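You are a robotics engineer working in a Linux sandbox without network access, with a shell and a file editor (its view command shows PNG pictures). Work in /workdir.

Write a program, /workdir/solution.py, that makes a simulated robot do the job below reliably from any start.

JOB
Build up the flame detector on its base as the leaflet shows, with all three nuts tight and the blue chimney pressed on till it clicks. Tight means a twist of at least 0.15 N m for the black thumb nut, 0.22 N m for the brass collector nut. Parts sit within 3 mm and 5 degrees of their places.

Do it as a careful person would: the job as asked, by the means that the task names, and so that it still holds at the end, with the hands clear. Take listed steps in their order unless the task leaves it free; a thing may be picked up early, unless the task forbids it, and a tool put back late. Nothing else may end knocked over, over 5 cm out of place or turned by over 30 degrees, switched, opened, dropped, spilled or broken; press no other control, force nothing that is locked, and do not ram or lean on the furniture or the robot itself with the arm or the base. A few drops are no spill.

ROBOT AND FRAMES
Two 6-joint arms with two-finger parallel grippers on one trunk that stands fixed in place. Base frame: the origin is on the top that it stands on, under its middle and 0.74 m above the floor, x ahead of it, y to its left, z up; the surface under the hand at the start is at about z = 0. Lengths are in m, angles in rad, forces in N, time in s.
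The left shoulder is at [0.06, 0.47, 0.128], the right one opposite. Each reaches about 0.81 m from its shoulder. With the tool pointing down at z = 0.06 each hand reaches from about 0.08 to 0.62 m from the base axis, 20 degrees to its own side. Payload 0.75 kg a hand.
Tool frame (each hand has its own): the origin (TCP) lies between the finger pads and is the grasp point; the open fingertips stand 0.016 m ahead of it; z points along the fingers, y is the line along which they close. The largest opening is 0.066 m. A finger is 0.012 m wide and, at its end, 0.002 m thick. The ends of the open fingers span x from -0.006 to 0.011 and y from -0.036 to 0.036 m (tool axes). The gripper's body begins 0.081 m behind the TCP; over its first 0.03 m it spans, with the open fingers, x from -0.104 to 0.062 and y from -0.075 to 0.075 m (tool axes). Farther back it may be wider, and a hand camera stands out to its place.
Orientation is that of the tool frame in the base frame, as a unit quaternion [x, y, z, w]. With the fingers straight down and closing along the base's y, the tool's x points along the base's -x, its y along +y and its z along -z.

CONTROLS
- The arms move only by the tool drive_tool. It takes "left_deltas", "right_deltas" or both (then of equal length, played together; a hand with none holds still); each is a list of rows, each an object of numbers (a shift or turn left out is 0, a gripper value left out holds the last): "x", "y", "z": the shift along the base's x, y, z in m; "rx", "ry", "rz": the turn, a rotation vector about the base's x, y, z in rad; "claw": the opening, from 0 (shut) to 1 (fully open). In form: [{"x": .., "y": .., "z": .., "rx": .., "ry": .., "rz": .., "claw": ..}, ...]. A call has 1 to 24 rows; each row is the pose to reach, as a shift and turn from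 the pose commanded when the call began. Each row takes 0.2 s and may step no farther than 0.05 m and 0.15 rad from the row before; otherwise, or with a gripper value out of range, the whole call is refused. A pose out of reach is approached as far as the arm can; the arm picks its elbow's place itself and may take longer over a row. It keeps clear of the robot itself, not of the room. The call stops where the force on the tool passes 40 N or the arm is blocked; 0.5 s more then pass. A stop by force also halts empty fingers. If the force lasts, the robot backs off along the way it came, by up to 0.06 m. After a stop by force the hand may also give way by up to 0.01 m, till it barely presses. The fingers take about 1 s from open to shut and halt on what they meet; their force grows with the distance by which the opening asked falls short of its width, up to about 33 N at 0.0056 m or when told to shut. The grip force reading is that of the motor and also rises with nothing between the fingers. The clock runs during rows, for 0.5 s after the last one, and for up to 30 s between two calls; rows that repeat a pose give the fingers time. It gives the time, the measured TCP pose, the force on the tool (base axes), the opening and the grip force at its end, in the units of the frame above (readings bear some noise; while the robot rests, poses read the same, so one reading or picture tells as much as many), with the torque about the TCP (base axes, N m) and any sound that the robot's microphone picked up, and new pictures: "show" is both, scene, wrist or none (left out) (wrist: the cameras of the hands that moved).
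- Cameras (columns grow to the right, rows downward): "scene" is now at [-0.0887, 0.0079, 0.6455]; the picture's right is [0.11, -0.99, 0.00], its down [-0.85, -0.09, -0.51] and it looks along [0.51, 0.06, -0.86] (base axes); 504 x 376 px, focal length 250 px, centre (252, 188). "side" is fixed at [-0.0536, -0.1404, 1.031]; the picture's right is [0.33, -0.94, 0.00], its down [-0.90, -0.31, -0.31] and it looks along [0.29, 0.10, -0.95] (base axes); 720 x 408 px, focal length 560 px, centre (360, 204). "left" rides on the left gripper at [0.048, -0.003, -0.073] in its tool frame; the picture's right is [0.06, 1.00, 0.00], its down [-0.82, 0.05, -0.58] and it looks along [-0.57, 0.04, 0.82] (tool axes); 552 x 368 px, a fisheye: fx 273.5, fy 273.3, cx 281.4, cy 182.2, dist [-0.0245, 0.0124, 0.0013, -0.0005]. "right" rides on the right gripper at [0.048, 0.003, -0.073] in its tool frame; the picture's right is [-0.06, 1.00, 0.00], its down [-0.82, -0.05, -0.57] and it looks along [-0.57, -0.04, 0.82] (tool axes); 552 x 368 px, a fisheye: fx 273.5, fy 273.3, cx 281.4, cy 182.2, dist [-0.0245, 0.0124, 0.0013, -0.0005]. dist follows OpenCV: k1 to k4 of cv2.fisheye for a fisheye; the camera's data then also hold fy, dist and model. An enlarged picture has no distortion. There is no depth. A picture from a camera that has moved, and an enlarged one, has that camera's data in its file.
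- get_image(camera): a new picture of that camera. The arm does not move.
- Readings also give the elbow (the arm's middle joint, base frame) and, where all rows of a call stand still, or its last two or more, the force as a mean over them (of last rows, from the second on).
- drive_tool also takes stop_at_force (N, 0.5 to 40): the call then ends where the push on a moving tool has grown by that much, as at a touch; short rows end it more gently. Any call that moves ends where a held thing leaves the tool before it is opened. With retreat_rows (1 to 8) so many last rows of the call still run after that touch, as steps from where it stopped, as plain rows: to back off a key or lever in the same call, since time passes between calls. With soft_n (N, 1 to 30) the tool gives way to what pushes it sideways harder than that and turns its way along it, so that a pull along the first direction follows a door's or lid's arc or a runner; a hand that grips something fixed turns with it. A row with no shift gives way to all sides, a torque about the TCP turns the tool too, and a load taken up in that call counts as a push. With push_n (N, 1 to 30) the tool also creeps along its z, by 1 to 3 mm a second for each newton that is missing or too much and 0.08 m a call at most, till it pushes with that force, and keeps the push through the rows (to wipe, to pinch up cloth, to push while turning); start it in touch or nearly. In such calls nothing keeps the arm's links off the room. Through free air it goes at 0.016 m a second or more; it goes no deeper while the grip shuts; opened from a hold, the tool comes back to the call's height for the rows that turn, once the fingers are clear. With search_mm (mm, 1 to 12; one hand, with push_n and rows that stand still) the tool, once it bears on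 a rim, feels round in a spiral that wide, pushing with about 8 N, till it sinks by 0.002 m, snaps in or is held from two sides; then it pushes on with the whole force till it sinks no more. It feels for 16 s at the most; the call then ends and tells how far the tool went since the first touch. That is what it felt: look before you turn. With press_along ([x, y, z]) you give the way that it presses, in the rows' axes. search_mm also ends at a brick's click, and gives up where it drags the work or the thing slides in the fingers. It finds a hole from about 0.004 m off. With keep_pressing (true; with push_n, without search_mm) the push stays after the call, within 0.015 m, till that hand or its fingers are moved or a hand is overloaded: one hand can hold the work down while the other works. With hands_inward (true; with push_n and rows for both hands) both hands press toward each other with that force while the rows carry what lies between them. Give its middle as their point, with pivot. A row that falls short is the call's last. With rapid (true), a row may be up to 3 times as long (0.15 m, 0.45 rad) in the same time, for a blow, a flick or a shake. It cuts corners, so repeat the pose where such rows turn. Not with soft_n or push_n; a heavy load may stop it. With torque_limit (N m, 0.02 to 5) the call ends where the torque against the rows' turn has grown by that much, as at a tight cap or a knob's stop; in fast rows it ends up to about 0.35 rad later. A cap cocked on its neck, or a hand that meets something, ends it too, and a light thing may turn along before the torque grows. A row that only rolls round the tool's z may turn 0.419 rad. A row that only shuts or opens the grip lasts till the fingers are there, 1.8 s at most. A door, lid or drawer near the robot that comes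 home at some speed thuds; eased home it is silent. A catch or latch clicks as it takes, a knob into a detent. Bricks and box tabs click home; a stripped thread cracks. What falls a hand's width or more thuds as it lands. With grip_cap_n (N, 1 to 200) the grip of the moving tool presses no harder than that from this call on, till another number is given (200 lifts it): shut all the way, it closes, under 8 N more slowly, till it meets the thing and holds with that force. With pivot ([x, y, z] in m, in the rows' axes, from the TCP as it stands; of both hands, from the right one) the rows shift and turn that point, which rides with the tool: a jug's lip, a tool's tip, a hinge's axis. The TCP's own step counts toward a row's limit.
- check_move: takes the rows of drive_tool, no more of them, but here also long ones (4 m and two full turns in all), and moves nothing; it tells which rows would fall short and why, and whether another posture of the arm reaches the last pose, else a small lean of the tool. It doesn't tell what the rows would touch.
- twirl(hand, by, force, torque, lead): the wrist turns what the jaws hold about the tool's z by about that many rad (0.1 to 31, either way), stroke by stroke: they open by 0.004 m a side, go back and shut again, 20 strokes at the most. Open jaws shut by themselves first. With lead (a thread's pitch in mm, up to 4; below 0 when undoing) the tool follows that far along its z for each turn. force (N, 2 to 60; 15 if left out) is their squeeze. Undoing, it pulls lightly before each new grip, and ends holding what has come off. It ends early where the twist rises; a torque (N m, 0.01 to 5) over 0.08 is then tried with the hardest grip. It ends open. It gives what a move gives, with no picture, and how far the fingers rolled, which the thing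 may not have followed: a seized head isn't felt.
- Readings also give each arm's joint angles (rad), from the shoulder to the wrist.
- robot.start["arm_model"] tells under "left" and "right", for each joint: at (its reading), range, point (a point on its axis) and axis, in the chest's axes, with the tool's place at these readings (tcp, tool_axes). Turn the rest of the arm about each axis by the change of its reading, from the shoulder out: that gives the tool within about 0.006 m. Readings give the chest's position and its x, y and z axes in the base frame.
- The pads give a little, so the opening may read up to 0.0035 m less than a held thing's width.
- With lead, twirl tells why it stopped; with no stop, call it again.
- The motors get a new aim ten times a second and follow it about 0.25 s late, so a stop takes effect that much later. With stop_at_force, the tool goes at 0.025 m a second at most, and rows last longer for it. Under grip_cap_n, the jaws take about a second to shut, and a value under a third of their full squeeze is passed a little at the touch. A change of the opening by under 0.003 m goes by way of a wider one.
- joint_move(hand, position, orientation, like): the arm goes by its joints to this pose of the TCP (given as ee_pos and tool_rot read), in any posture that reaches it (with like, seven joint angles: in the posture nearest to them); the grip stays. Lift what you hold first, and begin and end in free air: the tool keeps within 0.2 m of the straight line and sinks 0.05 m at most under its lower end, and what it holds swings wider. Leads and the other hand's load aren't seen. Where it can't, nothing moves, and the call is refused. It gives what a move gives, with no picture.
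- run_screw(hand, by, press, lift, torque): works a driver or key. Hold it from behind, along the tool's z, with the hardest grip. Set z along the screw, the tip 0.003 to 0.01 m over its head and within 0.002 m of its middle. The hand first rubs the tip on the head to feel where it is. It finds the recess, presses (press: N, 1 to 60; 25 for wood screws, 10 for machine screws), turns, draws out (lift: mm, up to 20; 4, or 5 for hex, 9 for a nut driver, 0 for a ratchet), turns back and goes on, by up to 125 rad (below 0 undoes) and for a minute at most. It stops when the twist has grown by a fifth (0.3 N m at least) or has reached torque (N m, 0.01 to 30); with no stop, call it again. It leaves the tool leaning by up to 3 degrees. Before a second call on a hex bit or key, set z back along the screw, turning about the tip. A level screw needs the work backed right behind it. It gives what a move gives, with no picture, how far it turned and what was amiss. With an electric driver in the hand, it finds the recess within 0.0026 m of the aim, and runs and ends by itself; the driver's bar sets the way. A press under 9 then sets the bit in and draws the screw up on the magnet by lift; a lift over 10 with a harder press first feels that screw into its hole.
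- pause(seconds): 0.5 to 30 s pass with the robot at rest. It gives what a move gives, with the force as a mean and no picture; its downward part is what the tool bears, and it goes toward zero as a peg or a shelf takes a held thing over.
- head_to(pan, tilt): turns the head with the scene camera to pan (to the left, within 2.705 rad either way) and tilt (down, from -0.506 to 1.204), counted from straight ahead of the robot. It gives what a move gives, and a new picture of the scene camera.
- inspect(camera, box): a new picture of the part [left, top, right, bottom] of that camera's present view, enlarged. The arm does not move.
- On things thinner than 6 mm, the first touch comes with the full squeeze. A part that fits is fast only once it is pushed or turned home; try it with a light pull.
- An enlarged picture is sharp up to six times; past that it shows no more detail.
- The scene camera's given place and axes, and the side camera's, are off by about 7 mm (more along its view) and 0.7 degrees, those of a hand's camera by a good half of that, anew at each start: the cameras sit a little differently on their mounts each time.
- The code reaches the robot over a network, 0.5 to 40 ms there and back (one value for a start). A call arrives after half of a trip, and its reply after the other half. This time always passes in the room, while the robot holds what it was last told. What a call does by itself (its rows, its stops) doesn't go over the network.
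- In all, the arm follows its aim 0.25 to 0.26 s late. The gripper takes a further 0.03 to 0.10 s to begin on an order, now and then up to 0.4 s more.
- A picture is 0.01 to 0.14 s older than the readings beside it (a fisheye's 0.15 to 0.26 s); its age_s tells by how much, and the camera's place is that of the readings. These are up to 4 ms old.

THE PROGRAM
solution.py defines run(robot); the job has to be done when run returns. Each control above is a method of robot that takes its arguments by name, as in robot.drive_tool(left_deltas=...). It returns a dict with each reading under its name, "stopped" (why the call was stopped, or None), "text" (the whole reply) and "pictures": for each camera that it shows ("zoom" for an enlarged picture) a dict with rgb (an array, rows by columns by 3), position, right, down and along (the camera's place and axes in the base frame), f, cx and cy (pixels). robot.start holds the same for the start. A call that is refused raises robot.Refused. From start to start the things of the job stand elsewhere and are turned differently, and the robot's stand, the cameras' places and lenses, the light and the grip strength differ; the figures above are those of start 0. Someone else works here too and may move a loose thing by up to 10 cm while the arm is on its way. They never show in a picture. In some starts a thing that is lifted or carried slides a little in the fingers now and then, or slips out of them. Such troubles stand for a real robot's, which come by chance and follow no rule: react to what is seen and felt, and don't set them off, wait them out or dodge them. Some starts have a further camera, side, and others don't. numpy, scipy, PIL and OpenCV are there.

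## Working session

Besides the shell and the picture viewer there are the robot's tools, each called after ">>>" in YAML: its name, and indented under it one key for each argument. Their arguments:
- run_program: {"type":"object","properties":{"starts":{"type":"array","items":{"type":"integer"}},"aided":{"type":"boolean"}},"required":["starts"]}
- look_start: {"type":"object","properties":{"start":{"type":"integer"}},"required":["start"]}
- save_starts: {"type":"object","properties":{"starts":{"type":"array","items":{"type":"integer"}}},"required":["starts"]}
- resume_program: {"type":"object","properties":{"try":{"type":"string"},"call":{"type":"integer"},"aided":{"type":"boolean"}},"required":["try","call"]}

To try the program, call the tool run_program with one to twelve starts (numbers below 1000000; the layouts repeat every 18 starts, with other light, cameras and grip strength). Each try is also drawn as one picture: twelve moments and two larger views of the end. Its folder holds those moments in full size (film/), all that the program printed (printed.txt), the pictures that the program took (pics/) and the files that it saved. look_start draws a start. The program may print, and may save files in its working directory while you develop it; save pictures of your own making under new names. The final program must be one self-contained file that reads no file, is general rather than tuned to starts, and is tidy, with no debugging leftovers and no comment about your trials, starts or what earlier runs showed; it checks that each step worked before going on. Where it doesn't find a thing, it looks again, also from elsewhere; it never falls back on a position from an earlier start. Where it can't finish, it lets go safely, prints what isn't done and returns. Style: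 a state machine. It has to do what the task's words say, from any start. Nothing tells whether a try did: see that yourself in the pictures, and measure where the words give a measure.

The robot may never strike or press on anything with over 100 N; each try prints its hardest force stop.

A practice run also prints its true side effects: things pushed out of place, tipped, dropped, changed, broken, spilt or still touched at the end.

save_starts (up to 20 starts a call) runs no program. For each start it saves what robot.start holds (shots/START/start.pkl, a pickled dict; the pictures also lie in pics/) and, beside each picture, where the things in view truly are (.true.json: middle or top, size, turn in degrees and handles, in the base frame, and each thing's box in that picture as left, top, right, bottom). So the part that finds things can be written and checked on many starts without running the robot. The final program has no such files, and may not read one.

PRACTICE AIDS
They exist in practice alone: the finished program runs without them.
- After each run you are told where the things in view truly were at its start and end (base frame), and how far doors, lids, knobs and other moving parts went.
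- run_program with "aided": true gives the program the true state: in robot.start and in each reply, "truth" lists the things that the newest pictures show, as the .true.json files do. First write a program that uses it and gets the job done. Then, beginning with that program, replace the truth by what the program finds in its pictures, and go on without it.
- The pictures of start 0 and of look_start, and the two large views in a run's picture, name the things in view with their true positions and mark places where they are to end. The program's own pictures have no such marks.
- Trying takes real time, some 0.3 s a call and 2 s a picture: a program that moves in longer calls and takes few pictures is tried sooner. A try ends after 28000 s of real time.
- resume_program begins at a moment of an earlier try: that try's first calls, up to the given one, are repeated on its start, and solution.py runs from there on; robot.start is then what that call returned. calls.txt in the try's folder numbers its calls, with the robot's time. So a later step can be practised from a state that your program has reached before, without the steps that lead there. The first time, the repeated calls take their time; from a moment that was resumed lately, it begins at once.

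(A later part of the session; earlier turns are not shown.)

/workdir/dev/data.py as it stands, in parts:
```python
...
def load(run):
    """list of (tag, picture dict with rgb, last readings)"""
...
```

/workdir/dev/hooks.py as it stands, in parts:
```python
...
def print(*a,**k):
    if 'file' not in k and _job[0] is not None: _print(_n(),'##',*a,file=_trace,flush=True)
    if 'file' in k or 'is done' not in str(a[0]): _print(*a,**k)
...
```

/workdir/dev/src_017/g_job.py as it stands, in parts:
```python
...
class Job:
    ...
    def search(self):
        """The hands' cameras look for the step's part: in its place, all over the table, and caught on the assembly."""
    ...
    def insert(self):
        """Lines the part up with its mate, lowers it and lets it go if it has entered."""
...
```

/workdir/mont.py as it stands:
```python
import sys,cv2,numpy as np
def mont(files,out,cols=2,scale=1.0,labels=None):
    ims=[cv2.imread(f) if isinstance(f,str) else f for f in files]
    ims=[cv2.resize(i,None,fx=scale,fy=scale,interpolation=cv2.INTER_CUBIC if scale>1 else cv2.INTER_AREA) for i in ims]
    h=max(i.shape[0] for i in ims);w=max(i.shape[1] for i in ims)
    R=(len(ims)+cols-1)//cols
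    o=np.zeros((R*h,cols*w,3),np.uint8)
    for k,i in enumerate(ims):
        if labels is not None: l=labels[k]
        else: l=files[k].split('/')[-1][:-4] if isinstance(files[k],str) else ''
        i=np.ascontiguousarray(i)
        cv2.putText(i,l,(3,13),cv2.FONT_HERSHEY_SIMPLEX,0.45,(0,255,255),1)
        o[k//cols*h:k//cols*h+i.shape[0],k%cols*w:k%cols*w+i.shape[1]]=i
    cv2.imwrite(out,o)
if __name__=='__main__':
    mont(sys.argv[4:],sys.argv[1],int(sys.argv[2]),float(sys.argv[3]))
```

```bash
cd /workdir && cat > /tmp/c.py <<'E'
import sys,pickle,re,numpy as np
for run in sys.argv[1:]:
    L=pickle.load(open(f'/workdir/runs/{run}/log.pkl','rb'))
    H=[(i,m) for i,(n,k,r) in enumerate(L) for m in re.findall(r'heard: (.*)',r.get('text','')) if m in('snap','pop')]
    if not H: continue
    i0=H[0][0]
    def tr(i,name):
        for j in range(i,0,-1):
            for t in L[j][2].get('truth') or []:
                if t['name']==name: return t
    side='L' if 'left_deltas' in L[i0][1] else 'R'
    e=len(L)-1
    c,b,t,h=[tr(e,n) for n in('blue chimney','brass collector nut','collector tube','detector housing')]
    c0=tr(i0,'blue chimney')
    tw=[l for l in open(f'/workdir/runs/{run}/trace.txt') if ' roll ' in l]
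    M=[re.search(r'M (\S+)',l)[1] for l in tw[-6:]]
    print(run,H[-1][1].upper().ljust(4),side,'chim yaw',c0['yaw'],c['yaw'],'nut yaw',b['yaw'],'tube yaw',t['yaw'],'tilts',c['tilt'],b['tilt'],t['tilt'],'c',c['centre'],'b',b['centre'],'t',t['centre'],M)
print(c)
E
python3 /tmp/c.py 017_start{36,37,38,39,40,41,46,47,48} 016_start{24,25,26,27,31,32,33,34,35} 013_start{0,1,3,4,12,13} 014_start{20,28,29,34} | sort -k2,2
```

```text
{'name': 'blue chimney', 'centre': [0.255, 0.061, 0.138], 'size': [0.024, 0.024, 0.028], 'yaw': -26.0, 'tilt': 0, 'foot_top_z': [0.124, 0.152]}
013_start0 POP  R chim yaw -164.0 -164.0 nut yaw -159.0 tube yaw -67.0 tilts 0 0 0 c [0.255, 0.061, 0.138] b [0.256, 0.06, 0.107] t [0.255, 0.061, 0.1] ['0.28', '0.25', '0.18', '0.01', '0.29', '0.36']
013_start1 POP  R chim yaw -158.0 -158.0 nut yaw -31.0 tube yaw 116.0 tilts 0 0 0 c [0.254, -0.042, 0.138] b [0.254, -0.041, 0.107] t [0.254, -0.042, 0.1] ['0.05', '0.25', '-0.01', '0.26', '0.32', '0.40']
013_start3 POP  R chim yaw 40.0 40.0 nut yaw -92.0 tube yaw 69.0 tilts 0 0 0 c [0.204, 0.011, 0.138] b [0.205, 0.011, 0.107] t [0.204, 0.011, 0.1] ['0.04', '0.25', '0.29', '0.30', '0.33', '0.34']
013_start4 POP  R chim yaw 9.0 8.0 nut yaw 32.0 tube yaw 60.0 tilts 0 0 0 c [0.254, 0.061, 0.138] b [0.255, 0.061, 0.107] t [0.254, 0.06, 0.1] ['0.07', '0.20', '-0.02', '0.28', '0.32', '0.36']
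014_start28 POP  R chim yaw 137.0 137.0 nut yaw 156.0 tube yaw 92.0 tilts 0 0 0 c [0.254, -0.041, 0.138] b [0.254, -0.041, 0.107] t [0.253, -0.041, 0.1] ['0.07', '0.08', '0.05', '0.17', '0.01', '0.40']
016_start24 POP  R chim yaw -165.0 -165.0 nut yaw 159.0 tube yaw -142.0 tilts 0 0 0 c [0.256, 0.005, 0.139] b [0.256, 0.005, 0.107] t [0.255, 0.005, 0.1] ['0.03', '0.04', '0.06', '0.16', '0.03', '0.46']
016_start25 POP  L chim yaw 33.0 33.0 nut yaw -76.0 tube yaw -73.0 tilts 0 0 0 c [0.255, 0.06, 0.139] b [0.255, 0.061, 0.107] t [0.256, 0.06, 0.1] ['-0.02', '0.09', '-0.02', '0.16', '0.12', '0.45']
016_start26 POP  R chim yaw 137.0 137.0 nut yaw 25.0 tube yaw -74.0 tilts 0 0 0 c [0.253, 0.063, 0.139] b [0.253, 0.063, 0.107] t [0.252, 0.063, 0.1] ['0.33', '0.31', '0.29', '0.26', '0.22', '0.16']
016_start27 POP  R chim yaw 130.0 130.0 nut yaw -103.0 tube yaw 44.0 tilts 0 0 0 c [0.204, 0.011, 0.138] b [0.204, 0.011, 0.107] t [0.204, 0.011, 0.1] ['0.28', '0.25', '0.21', '0.16', '0.12', '0.34']
016_start31 POP  R chim yaw -38.0 -43.0 nut yaw 22.0 tube yaw 93.0 tilts 0 0 0 c [0.254, 0.061, 0.138] b [0.254, 0.062, 0.107] t [0.254, 0.061, 0.1] ['0.07', '0.02', '0.21', '-0.01', '0.33', '0.41']
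016_start33 POP  R chim yaw -73.0 -73.0 nut yaw -153.0 tube yaw -176.0 tilts 0 0 0 c [0.254, -0.043, 0.139] b [0.255, -0.043, 0.107] t [0.254, -0.043, 0.1] ['0.01', '0.22', '-0.01', '0.05', '0.31', '0.39']
016_start34 POP  R chim yaw -28.0 -28.0 nut yaw -13.0 tube yaw -58.0 tilts 0 0 0 c [0.254, 0.061, 0.138] b [0.255, 0.061, 0.107] t [0.254, 0.06, 0.1] ['0.04', '0.25', '-0.01', '0.16', '0.32', '0.35']
017_start38 POP  R chim yaw 170.0 164.0 nut yaw -118.0 tube yaw 45.0 tilts 0 0 0 c [0.254, 0.06, 0.138] b [0.254, 0.061, 0.107] t [0.254, 0.06, 0.1] ['0.24', '0.28', '0.30', '0.32', '0.28', '0.30']
017_start39 POP  R chim yaw 39.0 38.0 nut yaw -92.0 tube yaw 69.0 tilts 0 0 0 c [0.205, 0.01, 0.139] b [0.205, 0.01, 0.107] t [0.204, 0.01, 0.1] ['-0.02', '0.12', '0.18', '0.32', '0.35', '0.34']
017_start40 POP  R chim yaw -26.0 -26.0 nut yaw -25.0 tube yaw 70.0 tilts 0 0 0 c [0.255, 0.062, 0.138] b [0.255, 0.062, 0.107] t [0.254, 0.062, 0.1] ['0.26', '0.20', '0.16', '0.13', '0.34', '0.43']
017_start46 POP  R chim yaw 131.0 131.0 nut yaw 89.0 tube yaw 99.0 tilts 0 0 0 c [0.254, -0.04, 0.139] b [0.255, -0.041, 0.107] t [0.254, -0.04, 0.1] ['0.09', '0.16', '0.00', '0.33', '0.34', '0.36']
013_start12 SNAP R chim yaw 57.0 57.0 nut yaw 131.0 tube yaw 162.0 tilts 0 0 0 c [0.256, 0.059, 0.138] b [0.256, 0.059, 0.107] t [0.256, 0.059, 0.1] ['0.24', '0.02', '0.17', '0.12', '0.20', '0.35']
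013_start13 SNAP R chim yaw -29.0 -29.0 nut yaw 92.0 tube yaw 174.0 tilts 0 0 0 c [0.253, 0.06, 0.138] b [0.253, 0.06, 0.107] t [0.253, 0.06, 0.1] ['0.33', '0.31', '0.31', '0.31', '0.26', '0.25']
014_start20 SNAP R chim yaw 172.0 172.0 nut yaw -139.0 tube yaw 44.0 tilts 0 0 0 c [0.255, 0.062, 0.138] b [0.255, 0.062, 0.107] t [0.255, 0.062, 0.1] ['0.10', '-0.03', '0.22', '0.18', '0.16', '0.44']
014_start29 SNAP R chim yaw 47.0 47.0 nut yaw 76.0 tube yaw -128.0 tilts 0 0 0 c [0.255, 0.06, 0.138] b [0.255, 0.06, 0.107] t [0.255, 0.06, 0.1] ['0.06', '0.26', '-0.01', '0.20', '0.28', '0.34']
014_start34 SNAP R chim yaw -26.0 -26.0 nut yaw 152.0 tube yaw -57.0 tilts 0 0 0 c [0.255, 0.061, 0.138] b [0.255, 0.061, 0.107] t [0.255, 0.061, 0.1] ['0.14', '0.01', '0.22', '0.28', '0.30', '0.35']
016_start32 SNAP L chim yaw -61.0 -61.0 nut yaw 155.0 tube yaw 117.0 tilts 0 0 0 c [0.255, 0.061, 0.138] b [0.255, 0.061, 0.107] t [0.255, 0.061, 0.1] ['0.22', '0.13', '0.10', '0.30', '0.30', '0.37']
016_start35 SNAP L chim yaw 28.0 28.0 nut yaw 127.0 tube yaw 9.0 tilts 0 0 0 c [0.255, 0.061, 0.138] b [0.255, 0.061, 0.107] t [0.255, 0.061, 0.1] ['0.18', '0.11', '0.24', '0.32', '0.35', '0.39']
017_start36 SNAP R chim yaw -62.0 -61.0 nut yaw -57.0 tube yaw -52.0 tilts 0 0 0 c [0.254, 0.061, 0.138] b [0.254, 0.061, 0.107] t [0.254, 0.061, 0.1] ['0.08', '0.25', '0.01', '0.35', '0.35', '0.36']
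017_start37 SNAP R chim yaw -159.0 -159.0 nut yaw -16.0 tube yaw 117.0 tilts 0 0 0 c [0.254, -0.044, 0.138] b [0.254, -0.044, 0.107] t [0.254, -0.043, 0.1] ['0.06', '0.25', '-0.00', '0.30', '0.34', '0.38']
017_start41 SNAP R chim yaw 179.0 179.0 nut yaw -89.0 tube yaw -101.0 tilts 0 0 0 c [0.254, -0.041, 0.138] b [0.254, -0.041, 0.107] t [0.254, -0.041, 0.1] ['0.13', '0.20', '-0.04', '0.33', '0.38', '0.42']
017_start47 SNAP R chim yaw 32.0 32.0 nut yaw 61.0 tube yaw -129.0 tilts 0 0 0 c [0.254, 0.061, 0.138] b [0.254, 0.061, 0.107] t [0.254, 0.061, 0.1] ['0.24', '0.22', '0.19', '0.05', '0.26', '0.33']
017_start48 SNAP R chim yaw 58.0 58.0 nut yaw 166.0 tube yaw 153.0 tilts 0 0 0 c [0.255, 0.061, 0.138] b [0.255, 0.061, 0.107] t [0.255, 0.061, 0.1] ['0.04', '0.28', '-0.01', '0.10', '0.33', '0.40']
```

```bash
cd /workdir && ls runs/018_start39/ runs/017_start39 | head -120 | tr '\n' ' '; ls pics | head
```

```text
runs/017_start39: 0037_scene.jpg 0040_exam.jpg 0044_exam.jpg 0049_held.jpg 0055_obs.jpg 0060_obs.jpg 0066_obs.jpg 0073_placed.jpg 0075_exam.jpg 0078_exam.jpg 0083_held.jpg 0087_obs.jpg 0090_obs.jpg 0094_obs.jpg 0099_placed.jpg 0101_exam.jpg 0105_exam.jpg 0111_held.jpg 0115_obs.jpg 0118_obs.jpg 0124_obs.jpg 0129_placed.jpg 0132_exam.jpg 0135_exam.jpg 0140_held.jpg 0145_obs.jpg 0150_obs.jpg 0157_obs.jpg 0164_placed.jpg 0171_placed.jpg 0230_placed.jpg 0233_exam.jpg 0237_exam.jpg 0242_held.jpg 0248_obs.jpg 0254_obs.jpg 0260_obs.jpg 0267_placed.jpg 0274_placed.jpg 0328_placed.jpg 0331_exam.jpg 0334_exam.jpg 0340_held.jpg 0346_obs.jpg 0351_obs.jpg 0358_obs.jpg 0365_placed.jpg 0367_exam.jpg 0370_exam.jpg 0375_held.jpg 0380_obs.jpg 0385_obs.jpg 0391_obs.jpg 0398_placed.jpg 0401_exam.jpg 0405_exam.jpg 0410_held.jpg 0416_obs.jpg 0422_obs.jpg 0428_obs.jpg 0435_placed.jpg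 0437_exam.jpg 0440_exam.jpg 0446_held.jpg 0452_obs.jpg 0457_obs.jpg 0463_obs.jpg 0470_placed.jpg 0476_placed.jpg 0519_placed.jpg 0522_exam.jpg 0525_exam.jpg 0530_held.jpg 0536_obs.jpg 0542_obs.jpg 0549_obs.jpg 0558_placed.jpg calls.txt film film.png log.pkl pics printed.txt solution.py states.pkl trace.txt  runs/018_start39/: calls.txt film film.png pics printed.txt solution.py x01_start.png x02_pressed.png x03_open.png x04_shut.png x05_p2.png x06_p3.png x07_p4.png x08_p5.png x09_p6.png x10_up.png x11_up.png x12_up.png x13_up.png x14_up.png x15_up.png x16_up.png x17_up.png x18_up.png x19_up.png x20_up.png x21_up.png x22_up.png x23_up.png 
```

```bash
cd /workdir && cat dev/obs.py dev/replay.py dev/data.py; grep -n "placed\|==" runs/017_start39/trace.txt | tail -22 | cut -c1-200; ls runs/017_start39/pics | tail -30 | tr '\n' ' '
```

```text
"""harness: rebuilds a Job at a dumped observation"""
exec(open('/workdir/dev/lib.py').read())
sys.path.insert(0,'/workdir/dev')
from data import load
class Rp:
    class Refused(Exception): pass
    def __init__(s,run):
        s.LOG=pickle.load(open(f'/workdir/runs/{run}/log.pkl','rb')); s.FILES={(o['i'],o['kind']):o['file'] for o in load(run)}; s.i=0; s.start=s.reply(0)
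        s.states=pickle.load(open(f'/workdir/runs/{run}/states.pkl','rb'))
    def reply(s,i):
        r=dict(s.LOG[i][2]); r['pictures']={c:dict(p,rgb=cv2.imread(s.FILES[i,c])[:,:,::-1].copy()) for c,p in r['pictures'].items()}; return r
    def inspect(s,camera,box):
        c=[i for i in range(s.i+1,s.end+1) if s.LOG[i][0]=='inspect' and s.LOG[i][1]['camera']==camera]
        return s.reply(min(c,key=lambda i:np.abs(np.array(s.LOG[i][1]['box'])-box).sum()))
    def job(s,st):
        j=Job(s); s.i,s.end=st['i'],st['end']
        for a,d in zip(j.arms,st['arms']): a.__dict__.update(d)
        if st['side']=='right': j.arm,j.other=j.other,j.arm
        j.link,j.base,j.world.base,j.held=st['link'],st['base'],st['wbase'],st['held']
        j.world.fitted=[Thing(KINDS[n],T) for n,T in st['fitted']]; j.thing=Thing(j.step.kind,st['thing']); return j
    def truth(s,st,kind,near):
        """the part's middle in the base's frame, yaw, tilt"""
        for i in range(st['end'],st['i']-1,-1):
            tr=s.LOG[i][2].get('truth') or []; b=[t for t in tr if t['name']=='detector base']; p=[t for t in tr if t['name']==kind.name]
            if b and p:
                B=pose([*b[0]['centre'][:2],0.004],about_z((b[0]['yaw']+90)*DEG)); t=min(p,key=lambda t:length(apply(inv(B),t['centre'])-near))
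                return apply(inv(B),t['centre']),t['yaw']-b[0]['yaw'],t['tilt']
def draw(view,items,screens=()):
    im=view.rgb[:,:,::-1].copy()
    for k,(body,T) in enumerate(items):
        _,px,n=outline(view,body,T,[*screens,*items[:k],*items[k+1:]],step=5)
        if len(px)==0: continue
        off,cl=nearest_edges(view,px,n,2)
        for p,o,c in zip(px,off,cl): cv2.circle(im,(int(p[0]*16),int(p[1]*16)),12,(0,255,0) if c>0.4 and abs(o)<1 else (0,0,255),-1,cv2.LINE_AA,4)
    return im
"""replay.py solution_file run : replays a run against its own solution and dumps the state before each observation"""
import sys,pickle,os
sys.path.insert(0,'/workdir/dev')
from data import load
import cv2
solfile,runname=sys.argv[1:3]
src=open(solfile).read().split('# ---- dev only: trace ----')[0]
exec(compile(src,'old','exec'))
LOG=pickle.load(open(f'/workdir/runs/{runname}/log.pkl','rb')); FILES={(o['i'],o['kind']):o['file'] for o in load(runname)}
class R:
    class Refused(Exception): pass
    def __init__(s): s.i=0; s.start=s.reply(0)
    def reply(s,i):
        r=dict(LOG[i][2]); r['pictures']={c:dict(p,rgb=cv2.imread(FILES[i,c])[:,:,::-1].copy()) for c,p in r['pictures'].items()}; return r
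    def __getattr__(s,name):
        def call(**kw):
            s.i+=1
            if s.i>=len(LOG): raise SystemExit
            assert LOG[s.i][0]==name,(s.i,name,LOG[s.i][0])
            if 'refused' in LOG[s.i][2]: raise s.Refused(LOG[s.i][2]['refused'])
            return s.reply(s.i)
        return call
r=R(); out=[]
def snap(j,what):
    return dict(what=what,i=r.i,arms=[{k:getattr(a,k) for k in('q','offsets','mount','opening','squeeze')} for a in j.arms],side=j.arm.side,link=j.link,base=j.base,wbase=j.world.base,
        fitted=[(t.kind.name,t.T) for t in j.world.fitted],held=j.held,thing=j.thing.T)
for name in('observe_held','observe_placed'):
    def g(j,f=getattr(Job,name),name=name):
        s=snap(j,name); res=f(j); s['end']=r.i; s['old']=j.seated(res.T if res else j.arm.tool@j.held); out.append(s); return res
    setattr(Job,name,g)
try: run(r)
finally:
    pickle.dump(out,open(f'/workdir/runs/{runname}/states.pkl','wb')); print('dumped',len(out),'at',r.i)
import pickle,glob,json,cv2,numpy as np,os,sys
sys.path.insert(0,'/workdir')
from mont import mont
def load(run):
    """list of (tag, picture dict with rgb, last readings)"""
    d='/workdir/runs/'+run
    log=pickle.load(open(d+'/log.pkl','rb'))
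    out=[];last={}
    for i,(n,kw,r) in enumerate(log):
        if 'left_ee_pos' in r or 'right_ee_pos' in r: last={**last,**r}
        for c,p in r['pictures'].items():
            out.append(dict(i=i,tag=kw.get('tag'),cam=kw.get('camera',c),kind=c,p=p,r=last,truth=r.get('truth')))
    files=sorted(glob.glob(d+'/pics/*.png'),key=lambda f:int(os.path.basename(f).split('_')[0]))
    assert len(files)==len(out),(len(files),len(out))
    by={}
    for f in files: by.setdefault(os.path.basename(f)[4:-4] if os.path.basename(f)[3]=='_' else os.path.basename(f)[5:-4],[]).append(f)
    for o in out:
        o['file']=by[o['kind']].pop(0)
    return out
def rgb(o):
    o['p']['rgb']=cv2.imread(o['file'])[:,:,::-1].copy(); return o['p']
294:431 == CHECK 7 right t 907.2
295:435 placed [0.52, 0.62, (0.5, 0.57)] p [ -1.   -0.6 104.1] tilt 0.0 yaw 0.2 TRUE [ -1.   0. 104.] yaw 160 tilt 0 base [205.  10.] -90
297:435 == CHOOSE 8 right t 907.2
300:437 == PICK 8 right t 919.9
306:445 == CARRY 8 right t 942.4
308:446 == HOVER 8 right t 942.4
310:452 == INSERT 8 right t 948.4
317:466 == CHECK 8 right t 978.1
318:470 placed [0.52, 0.69, (0.54, 0.61)] p [-0.1 -0.1 90.9] tilt 0.2 yaw 0.0 TRUE [ 0.  0. 90.] yaw 11 tilt 0 base [205.  10.] -90
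319:470 == SCREW 8 right t 978.1
320:476 placed [0.52, 0.59, (0.54, 0.66)] p [ 0.5 -0.  91. ] tilt 0.5 yaw 0.3 TRUE [ 0.  0. 90.] yaw 11 tilt 0 base [205.  10.] -90
355:515 == CHECK 8 right t 1087.7
356:519 placed [0.52, 0.67, (0.56, 0.65)] p [ 0.4  0.2 86.3] tilt 0.3 yaw 0.1 TRUE [ 0.  0. 86.] yaw -2 tilt 0 base [205.  10.] -90
358:519 == CHOOSE 9 right t 1087.7
361:522 == PICK 9 right t 1099.8
367:529 == CARRY 9 right t 1118.6
369:530 == HOVER 9 right t 1118.6
371:536 == INSERT 9 right t 1125.1
377:549 == PRESS 9 right t 1148.0
380:554 == CHECK 9 right t 1160.5
381:558 placed [0.57, 0.71, (0.6, 0.66)] p [ -0.1  -0.4 121.2] tilt 0.2 yaw -0.0 TRUE [  0.   0. 121.] yaw 128 tilt 0 base [205.  10.] -90
383:558 == FINISH 10 right t 1160.5
587_zoom.json 587_zoom.png 588_zoom.json 588_zoom.png 589_zoom.json 589_zoom.png 592_zoom.json 592_zoom.png 593_zoom.json 593_zoom.png 594_zoom.json 594_zoom.png 595_zoom.json 595_zoom.png 599_zoom.json 599_zoom.png 600_zoom.json 600_zoom.png 601_zoom.json 601_zoom.png 602_zoom.json 602_zoom.png 608_zoom.json 608_zoom.png 609_zoom.json 609_zoom.png 610_zoom.json 610_zoom.png 611_zoom.json 611_zoom.png 
```

```bash
cd /workdir && cat src/c_vision.py
```

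```text
# ---------------------------------------------------------------------------
# Fitting solids to the edges in a picture
# ---------------------------------------------------------------------------

FAINT, SHARP = 0.07, 0.12
EDGE_NOISE = 1.5


def camera_pose(picture):
    axes = np.column_stack([picture["right"], picture["down"], picture["along"]])
    return pose(picture["position"], Rotation.from_matrix(axes).as_matrix())


class View:
    """An enlarged (pinhole) picture with the pose of its camera."""

    def __init__(self, picture, T):
        self.T, self.f, self.rgb = T, picture["f"], picture["rgb"]
        self.centre = np.array([picture["cx"], picture["cy"]]) - 0.5
        self.size = np.array(self.rgb.shape[1::-1])
        self.light = np.log(self.rgb.astype(np.float32) + 30)
        self.cache = {}

    def placed(self, T):
        """The same picture with its camera at another pose."""
        view = copy(self)
        view.T = T
        return view

    @property
    def eye(self):
        return self.T[:3, 3]

    def project(self, points):
        local = apply(inv(self.T), points)
        return self.centre + self.f * local[..., :2] / np.maximum(local[..., 2:], 1e-3)

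    def ray(self, pixel):
        return self.T[:3, :3] @ np.r_[(np.asarray(pixel) - self.centre) / self.f, 1]

    def depth(self, point):
        return (point - self.eye) @ self.T[:3, 2]

    def on_level(self, pixel, z):
        ray = self.ray(pixel)
        return self.eye + ray * (z - self.eye[2]) / ray[2]

    def coloured(self, colour):
        """Where the picture has this colour."""
        if "tones" not in self.cache:
            red, green, blue = cv2.split(cv2.blur(self.light, (3, 3)))
            brightness = (red + green + blue) / 3
            self.cache["tones"] = np.dstack([brightness - np.median(brightness), red - green, green - blue])
        return cv2.inRange(self.cache["tones"], *np.transpose(colour).astype(float)) > 0

    def covered(self, body, T, grow=0):
        """Where the body stands in the picture, grown by so many pixels."""
        eye, mask = apply(inv(T), self.eye), np.zeros(self.size[::-1], np.uint8)
        pixels = self.project(apply(T, body.corners))
        low, high = np.clip([pixels.min(0) - 3, pixels.max(0) + 3], 0, self.size).astype(int)
        if (high - low).min() > 2:
            count = np.minimum((high - low) // 2, 110)
            spots = grid(*[low[k] - 0.5 + (np.arange(count[k]) + 0.5) * (high - low)[k] / count[k] for k in (0, 1)])
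            rays = np.c_[(spots - self.centre) / self.f, np.ones(len(spots))]
            hit = body.hides(apply(inv(T) @ self.T, 1.2 * rays), eye).reshape(count[::-1])
            mask[low[1]:high[1], low[0]:high[0]] = cv2.resize(hit.astype(np.uint8), tuple(high - low))
        return cv2.dilate(mask, np.ones((2 * grow + 1,) * 2)) > 0

    def slopes(self, blur, keep=True):
        """Brightness slopes along columns and rows, scaled so that a step reads as its height."""
        if blur in self.cache:
            return self.cache[blur]
        soft = cv2.GaussianBlur(self.light, (0, 0), blur)
        slopes = [cv2.Sobel(soft, cv2.CV_32F, *d, scale=np.hypot(blur, 1.0) * 2.5 / 8) for d in ((1, 0), (0, 1))]
        if keep:
            self.cache[blur] = slopes
        return slopes

    def sharp(self):
        gx, gy = self.slopes(0.8)
        return (gx * gx + gy * gy).mean(2) > SHARP ** 2

    def directions(self, shrink):
        """Edge directions as doubled angles, near unit length on any clear edge."""
        if ("directions", shrink) not in self.cache:
            gx, gy = self.slopes(max(0.8, 0.45 * shrink), keep=False)
            field = np.dstack([(gx * gx - gy * gy).mean(2), (2 * gx * gy).mean(2)])
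            field /= (gx * gx + gy * gy).mean(2)[..., None] + FAINT ** 2
            if shrink > 1:
                rows, columns = self.size[::-1] // shrink * shrink
                field = cv2.resize(field[:rows, :columns], None, fx=1 / shrink, fy=1 / shrink,
                                   interpolation=cv2.INTER_AREA)
            self.cache["directions", shrink] = field
        return self.cache["directions", shrink]


def outline(view, body, T, screens=(), step=5.0, clip=True):
    """The body's visible edge points: their places, pixels and normals in the picture."""
    eye = apply(inv(T), view.eye)
    points, directions = body.edges(eye, step * max(view.depth(T[:3, 3]), 0.03) / view.f)
    seen = ~body.hides(points, eye)
    points, directions = apply(T, points[seen]), directions[seen] @ T[:3, :3].T
    pixels = view.project(points)
    along = view.project(points + 1e-5 * directions) - pixels
    stretch = np.linalg.norm(along, axis=1)
    seen = stretch > 0.15 * 1e-5 * view.f / view.depth(T[:3, 3])
    if clip:
        seen &= ((pixels > 2) & (pixels < view.size - 3)).all(1)
    for other, U in screens:
        back = inv(U)
        seen &= ~other.hides(apply(back, points), apply(back, view.eye))
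    normals = np.c_[along[:, 1], -along[:, 0]][seen] / stretch[seen, None]
    return points[seen], pixels[seen], normals


def sample(image, pixels):
    pixels = pixels.astype(np.float32)
    return cv2.remap(image, pixels[..., 0], pixels[..., 1], cv2.INTER_LINEAR, borderMode=cv2.BORDER_REPLICATE)


def nearest_edges(view, pixels, normals, reach):
    """Along each normal, the offset (px) of the most likely edge, and how clear it is (0 to 1)."""
    stride = 0.5 if reach <= 3 else 1.0
    offsets = np.arange(-reach - stride, reach + 1.5 * stride, stride)
    spots = pixels[:, None] + offsets[None, :, None] * normals[:, None]
    gx, gy = [sample(g, spots) for g in view.slopes(0.8 if reach <= 4 else 1.5)]
    nx, ny = normals[:, None, None, 0], normals[:, None, None, 1]
    across, along = ((gx * nx + gy * ny) ** 2).mean(2), ((gy * nx - gx * ny) ** 2).mean(2)
    clear = np.maximum(across - 3 * along, 0) / (across + FAINT ** 2)
    height = np.sqrt(across)
    before, middle, after = height[:, :-2], height[:, 1:-1], height[:, 2:]
    merit = ((middle >= before) & (middle > after)) * clear[:, 1:-1] * middle ** 0.25
    merit *= np.exp(-0.5 * (offsets[1:-1] / (0.6 * reach)) ** 2)
    pick = np.arange(len(pixels)), merit.argmax(1)
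    bend = np.minimum(before[pick] - 2 * middle[pick] + after[pick], -1e-6)
    offset = offsets[1:-1][pick[1]] + stride * np.clip(0.5 * (before[pick] - after[pick]) / bend, -0.5, 0.5)
    return offset, clear[:, 1:-1][pick] * (merit[pick] > 0)


def pixel_shifts(view, points, normals):
    """How far each edge point's pixel moves along its normal as the point moves (px per m)."""
    local = apply(inv(view.T), points)
    slope = np.c_[normals, -(normals * local[:, :2]).sum(1) / local[:, 2]] * (view.f / local[:, 2:])
    return slope @ view.T[:3, :3].T


class Fit:
    """A pose, the share of the body's outline that was found there, and how many edge points that outline has."""

    def __init__(self, T, support=0.0, count=1000):
        self.T, self.support, self.count = T, support, count


class Belief:
    """How far a body may be from its expected pose: standard deviations, along these axes, of the place of one of
    its points and of its turn."""

    def __init__(self, shift, turn, axes=np.eye(3), point=np.zeros(3)):
        self.point = point
        self.scale = np.kron(np.eye(2), axes.T) / np.r_[np.broadcast_to(shift, 3), np.broadcast_to(turn, 3)][:, None]

    def stiffness(self, T):
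        lever = np.block([[np.eye(3), np.cross(T[:3, :3] @ self.point, np.eye(3))], [np.zeros((3, 3)), np.eye(3)]])
        return lever.T @ self.scale.T @ self.scale @ lever


def edge_rows(view, body, T, screens, reach):
    """For the body's edge points: the places, how their pixels move with them, and the nearest edges."""
    points, pixels, normals = outline(view, body, T, screens)
    if not len(points):
        return points, points, np.zeros(0), np.zeros(0)
    return points, pixel_shifts(view, points, normals), *nearest_edges(view, pixels, normals, reach)


def moving(points, shifts, T):
    """How the pixels move with a step of this pose."""
    return np.c_[shifts, np.cross(points - T[:3, 3], shifts)]


def robust_step(J, offset, clear, stiffness, pull, reach):
    """The step that best explains the offsets, and how well each edge point agrees with it."""
    step = np.zeros(len(pull))
    for scale in np.array([1, 0.5, 0.3, 0.3]) * reach:
        weight = clear / (1 + ((offset - J @ step) / scale) ** 2) ** 2 / (EDGE_NOISE * max(1, reach / 4)) ** 2
        step = np.linalg.solve(J.T @ (weight[:, None] * J) + stiffness, J.T @ (weight * offset) + pull)
    return step, clear * np.exp(-0.5 * (offset - J @ step) ** 2)


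def fit(views, body, T, belief, screens=(), reaches=(10, 6, 4, 3, 2, 2), expected=None):
    """Draws the body's pose onto the edges in the views, held to the expected pose by the belief."""
    expected = T if expected is None else expected
    stiffness, support = belief.stiffness(expected), 0.0
    for reach in reaches:
        points, shifts, offset, clear = map(np.concatenate, zip(*[edge_rows(view, body, T, screens, reach)
                                                                  for view in views]))
        if len(points) < 12:
            return Fit(T)
        step, agreed = robust_step(moving(points, shifts, T), offset, clear, stiffness,
                                   stiffness @ gap(T, expected), reach)
        T, support = nudged(T, step), agreed.mean()
    return Fit(T, support, len(points))


def fit_pair(own, watching, bodies, poses, beliefs, screens, reaches):
    """Fits two bodies at once in the views of two cameras. The third pose carries the watching camera, whose place is
    known only roughly. Gives a fit for each pose; the last one has the support of both bodies."""
    expected, mounts = poses, [inv(poses[2]) @ view.T for view in watching]
    stiffness = block_diag(*[belief.stiffness(T) for belief, T in zip(beliefs, expected)])
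    for reach in reaches:
        rows = []
        for view in own + [view.placed(poses[2] @ mount) for view, mount in zip(watching, mounts)]:
            for k in (0, 1):
                points, shifts, offset, clear = edge_rows(view, bodies[k], poses[k],
                                                          [*screens, (bodies[1 - k], poses[1 - k])], reach)
                J = np.zeros((len(points), 18))
                J[:, 6 * k:6 * k + 6] = moving(points, shifts, poses[k])
                J[:, 12:] = -moving(points, shifts, poses[2]) * (view not in own)
                rows.append((J, offset, clear, np.full(len(points), k)))
        J, offset, clear, owner = map(np.concatenate, zip(*rows))
        step, agreed = robust_step(J, offset, clear, stiffness,
                                   stiffness @ np.concatenate([gap(*pair) for pair in zip(poses, expected)]), reach)
        poses = [nudged(T, part) for T, part in zip(poses, step.reshape(3, 6))]
    return [Fit(T, agreed[which].sum() / max(which.sum(), 30))
            for T, which in zip(poses, (owner == 0, owner == 1, owner >= 0))]


def firmness(view, body, T, screens=()):
    """The support that the body's outline has in its weakest direction: straight edges alone give little, and the
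    screens' own edges none."""
    _, pixels, normals = outline(view, body, T, screens, 2.5)
    if len(pixels) < 12:
        return 0.0
    offset, clear = nearest_edges(view, pixels, normals, 2)
    for other, U in screens:
        clear *= KDTree(outline(view, other, U, step=2.5)[1]).query(pixels)[0] > 4
    facing = (normals @ np.array([level(a / 2)[:2] for a in all_round(8)]).T) ** 4
    return ((clear * np.exp(-0.5 * offset ** 2)) @ facing / (facing.sum(0) + 1)).min()


def in_sight(view, body, T, screens):
    """1 if most of the body's outline is in the view and not screened; less where only a little of it is."""
    whole = len(outline(view, body, T, clip=False)[0])
    return min(1.0, len(outline(view, body, T, screens)[0]) / (0.6 * whole + 1))


def best(fits):
    """The fit with the most edges found beyond those that chance would give."""
    return max(fits, key=lambda found: (found.support - 0.15) * found.count)


def slide(view, body, T, radius, screens=(), peaks=1):
    """Slides the body's outline over the picture, up to radius (m) sideways.
    Gives the best places as (score, pose)."""
    _, pixels, normals = outline(view, body, T, screens, clip=False)
    if len(pixels) < 12:
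        return []
    depth = view.depth(T[:3, 3])
    shrink = int(np.clip(np.ptp(pixels, axis=0).max() / 45, 1, 6))
    field = view.directions(shrink)
    reach = int(radius * view.f / depth / shrink) + 1
    cells = np.round((pixels + 0.5) / shrink - 0.5).astype(int)
    low, high = cells.min(0), cells.max(0) + 1
    if (high - low).max() > 600:
        return []
    stencil = np.zeros((*(high - low)[::-1], 2), np.float32)
    doubled = np.c_[normals[:, 0] ** 2 - normals[:, 1] ** 2, 2 * normals[:, 0] * normals[:, 1]]
    np.add.at(stencil, (cells[:, 1] - low[1], cells[:, 0] - low[0]), doubled / len(cells))
    window = cv2.warpAffine(field, np.c_[np.eye(2), reach - low], tuple(high - low + 2 * reach),
                            flags=cv2.INTER_NEAREST)
    scores = cv2.matchTemplate(window, stencil, cv2.TM_CCORR)
    found = []
    for _ in range(peaks):
        _, score, _, place = cv2.minMaxLoc(scores)
        cv2.circle(scores, place, max(3, int((high - low).min() / 5)), -1, -1)
        pixel = view.project(T[:3, 3]) + (np.array(place) - reach) * shrink
        ray, old = view.ray(pixel), T[:3, 3] - view.eye
        found.append((score, pose(view.eye + unit(ray) * np.linalg.norm(old), T[:3, :3])))
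    return found


def locate(view, body, guesses, radius, belief, screens=(), peaks=2, keep=5, adjust=lambda T: T):
    """Finds a body from rough guesses of its pose: slides each, then fits the best few."""
    hits = sorted((hit for T in guesses for hit in slide(view, body, T, radius, screens, peaks)),
                  key=lambda hit: -hit[0])
    fits = []
    for start in [adjust(T) for _, T in hits[:keep]]:
        rough = fit([view], body, start, belief, screens, (12, 8, 6, 4, 3))
        fits.append(fit([view], body, rough.T, belief, screens, (3, 2, 2), start))
    return best(fits + [Fit(guesses[0])])


def nearer_and_farther(view, T, shares=(0.93, 1.0, 1.07)):
    return [pose(view.eye + share * (T[:3, 3] - view.eye), T[:3, :3]) for share in shares]
```

```bash
cd /workdir && cat > /tmp/m.py <<'E'
import sys,pickle,re,numpy as np,cv2
sys.path.insert(0,'/workdir/dev')
from data import load
rows=[]
for run in sys.argv[2:]:
    F={o['i']:o['file'] for o in load(run) if o['kind']=='zoom'}
    S=pickle.load(open(f'/workdir/runs/{run}/states.pkl','rb'))
    P=[s for s in S if s['what']=='observe_placed']
    pick=[[s for s in P if len(s['fitted'])==6][-1],[s for s in P if len(s['fitted'])==7][-1],[s for s in P if len(s['fitted'])==8][1],[s for s in P if len(s['fitted'])==8][-1]]
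    ims=[cv2.resize(cv2.imread(F[s['i']+2]),(450,450),interpolation=cv2.INTER_AREA) for s in pick]
    ims[0]=cv2.putText(ims[0],run,(5,20),0,0.6,(0,0,255),2)
    rows.append(np.hstack(ims))
cv2.imwrite(sys.argv[1],np.vstack(rows))
E
python3 /tmp/m.py /tmp/a.png 017_start39 017_start46 017_start47
```

```text
(no output)
```

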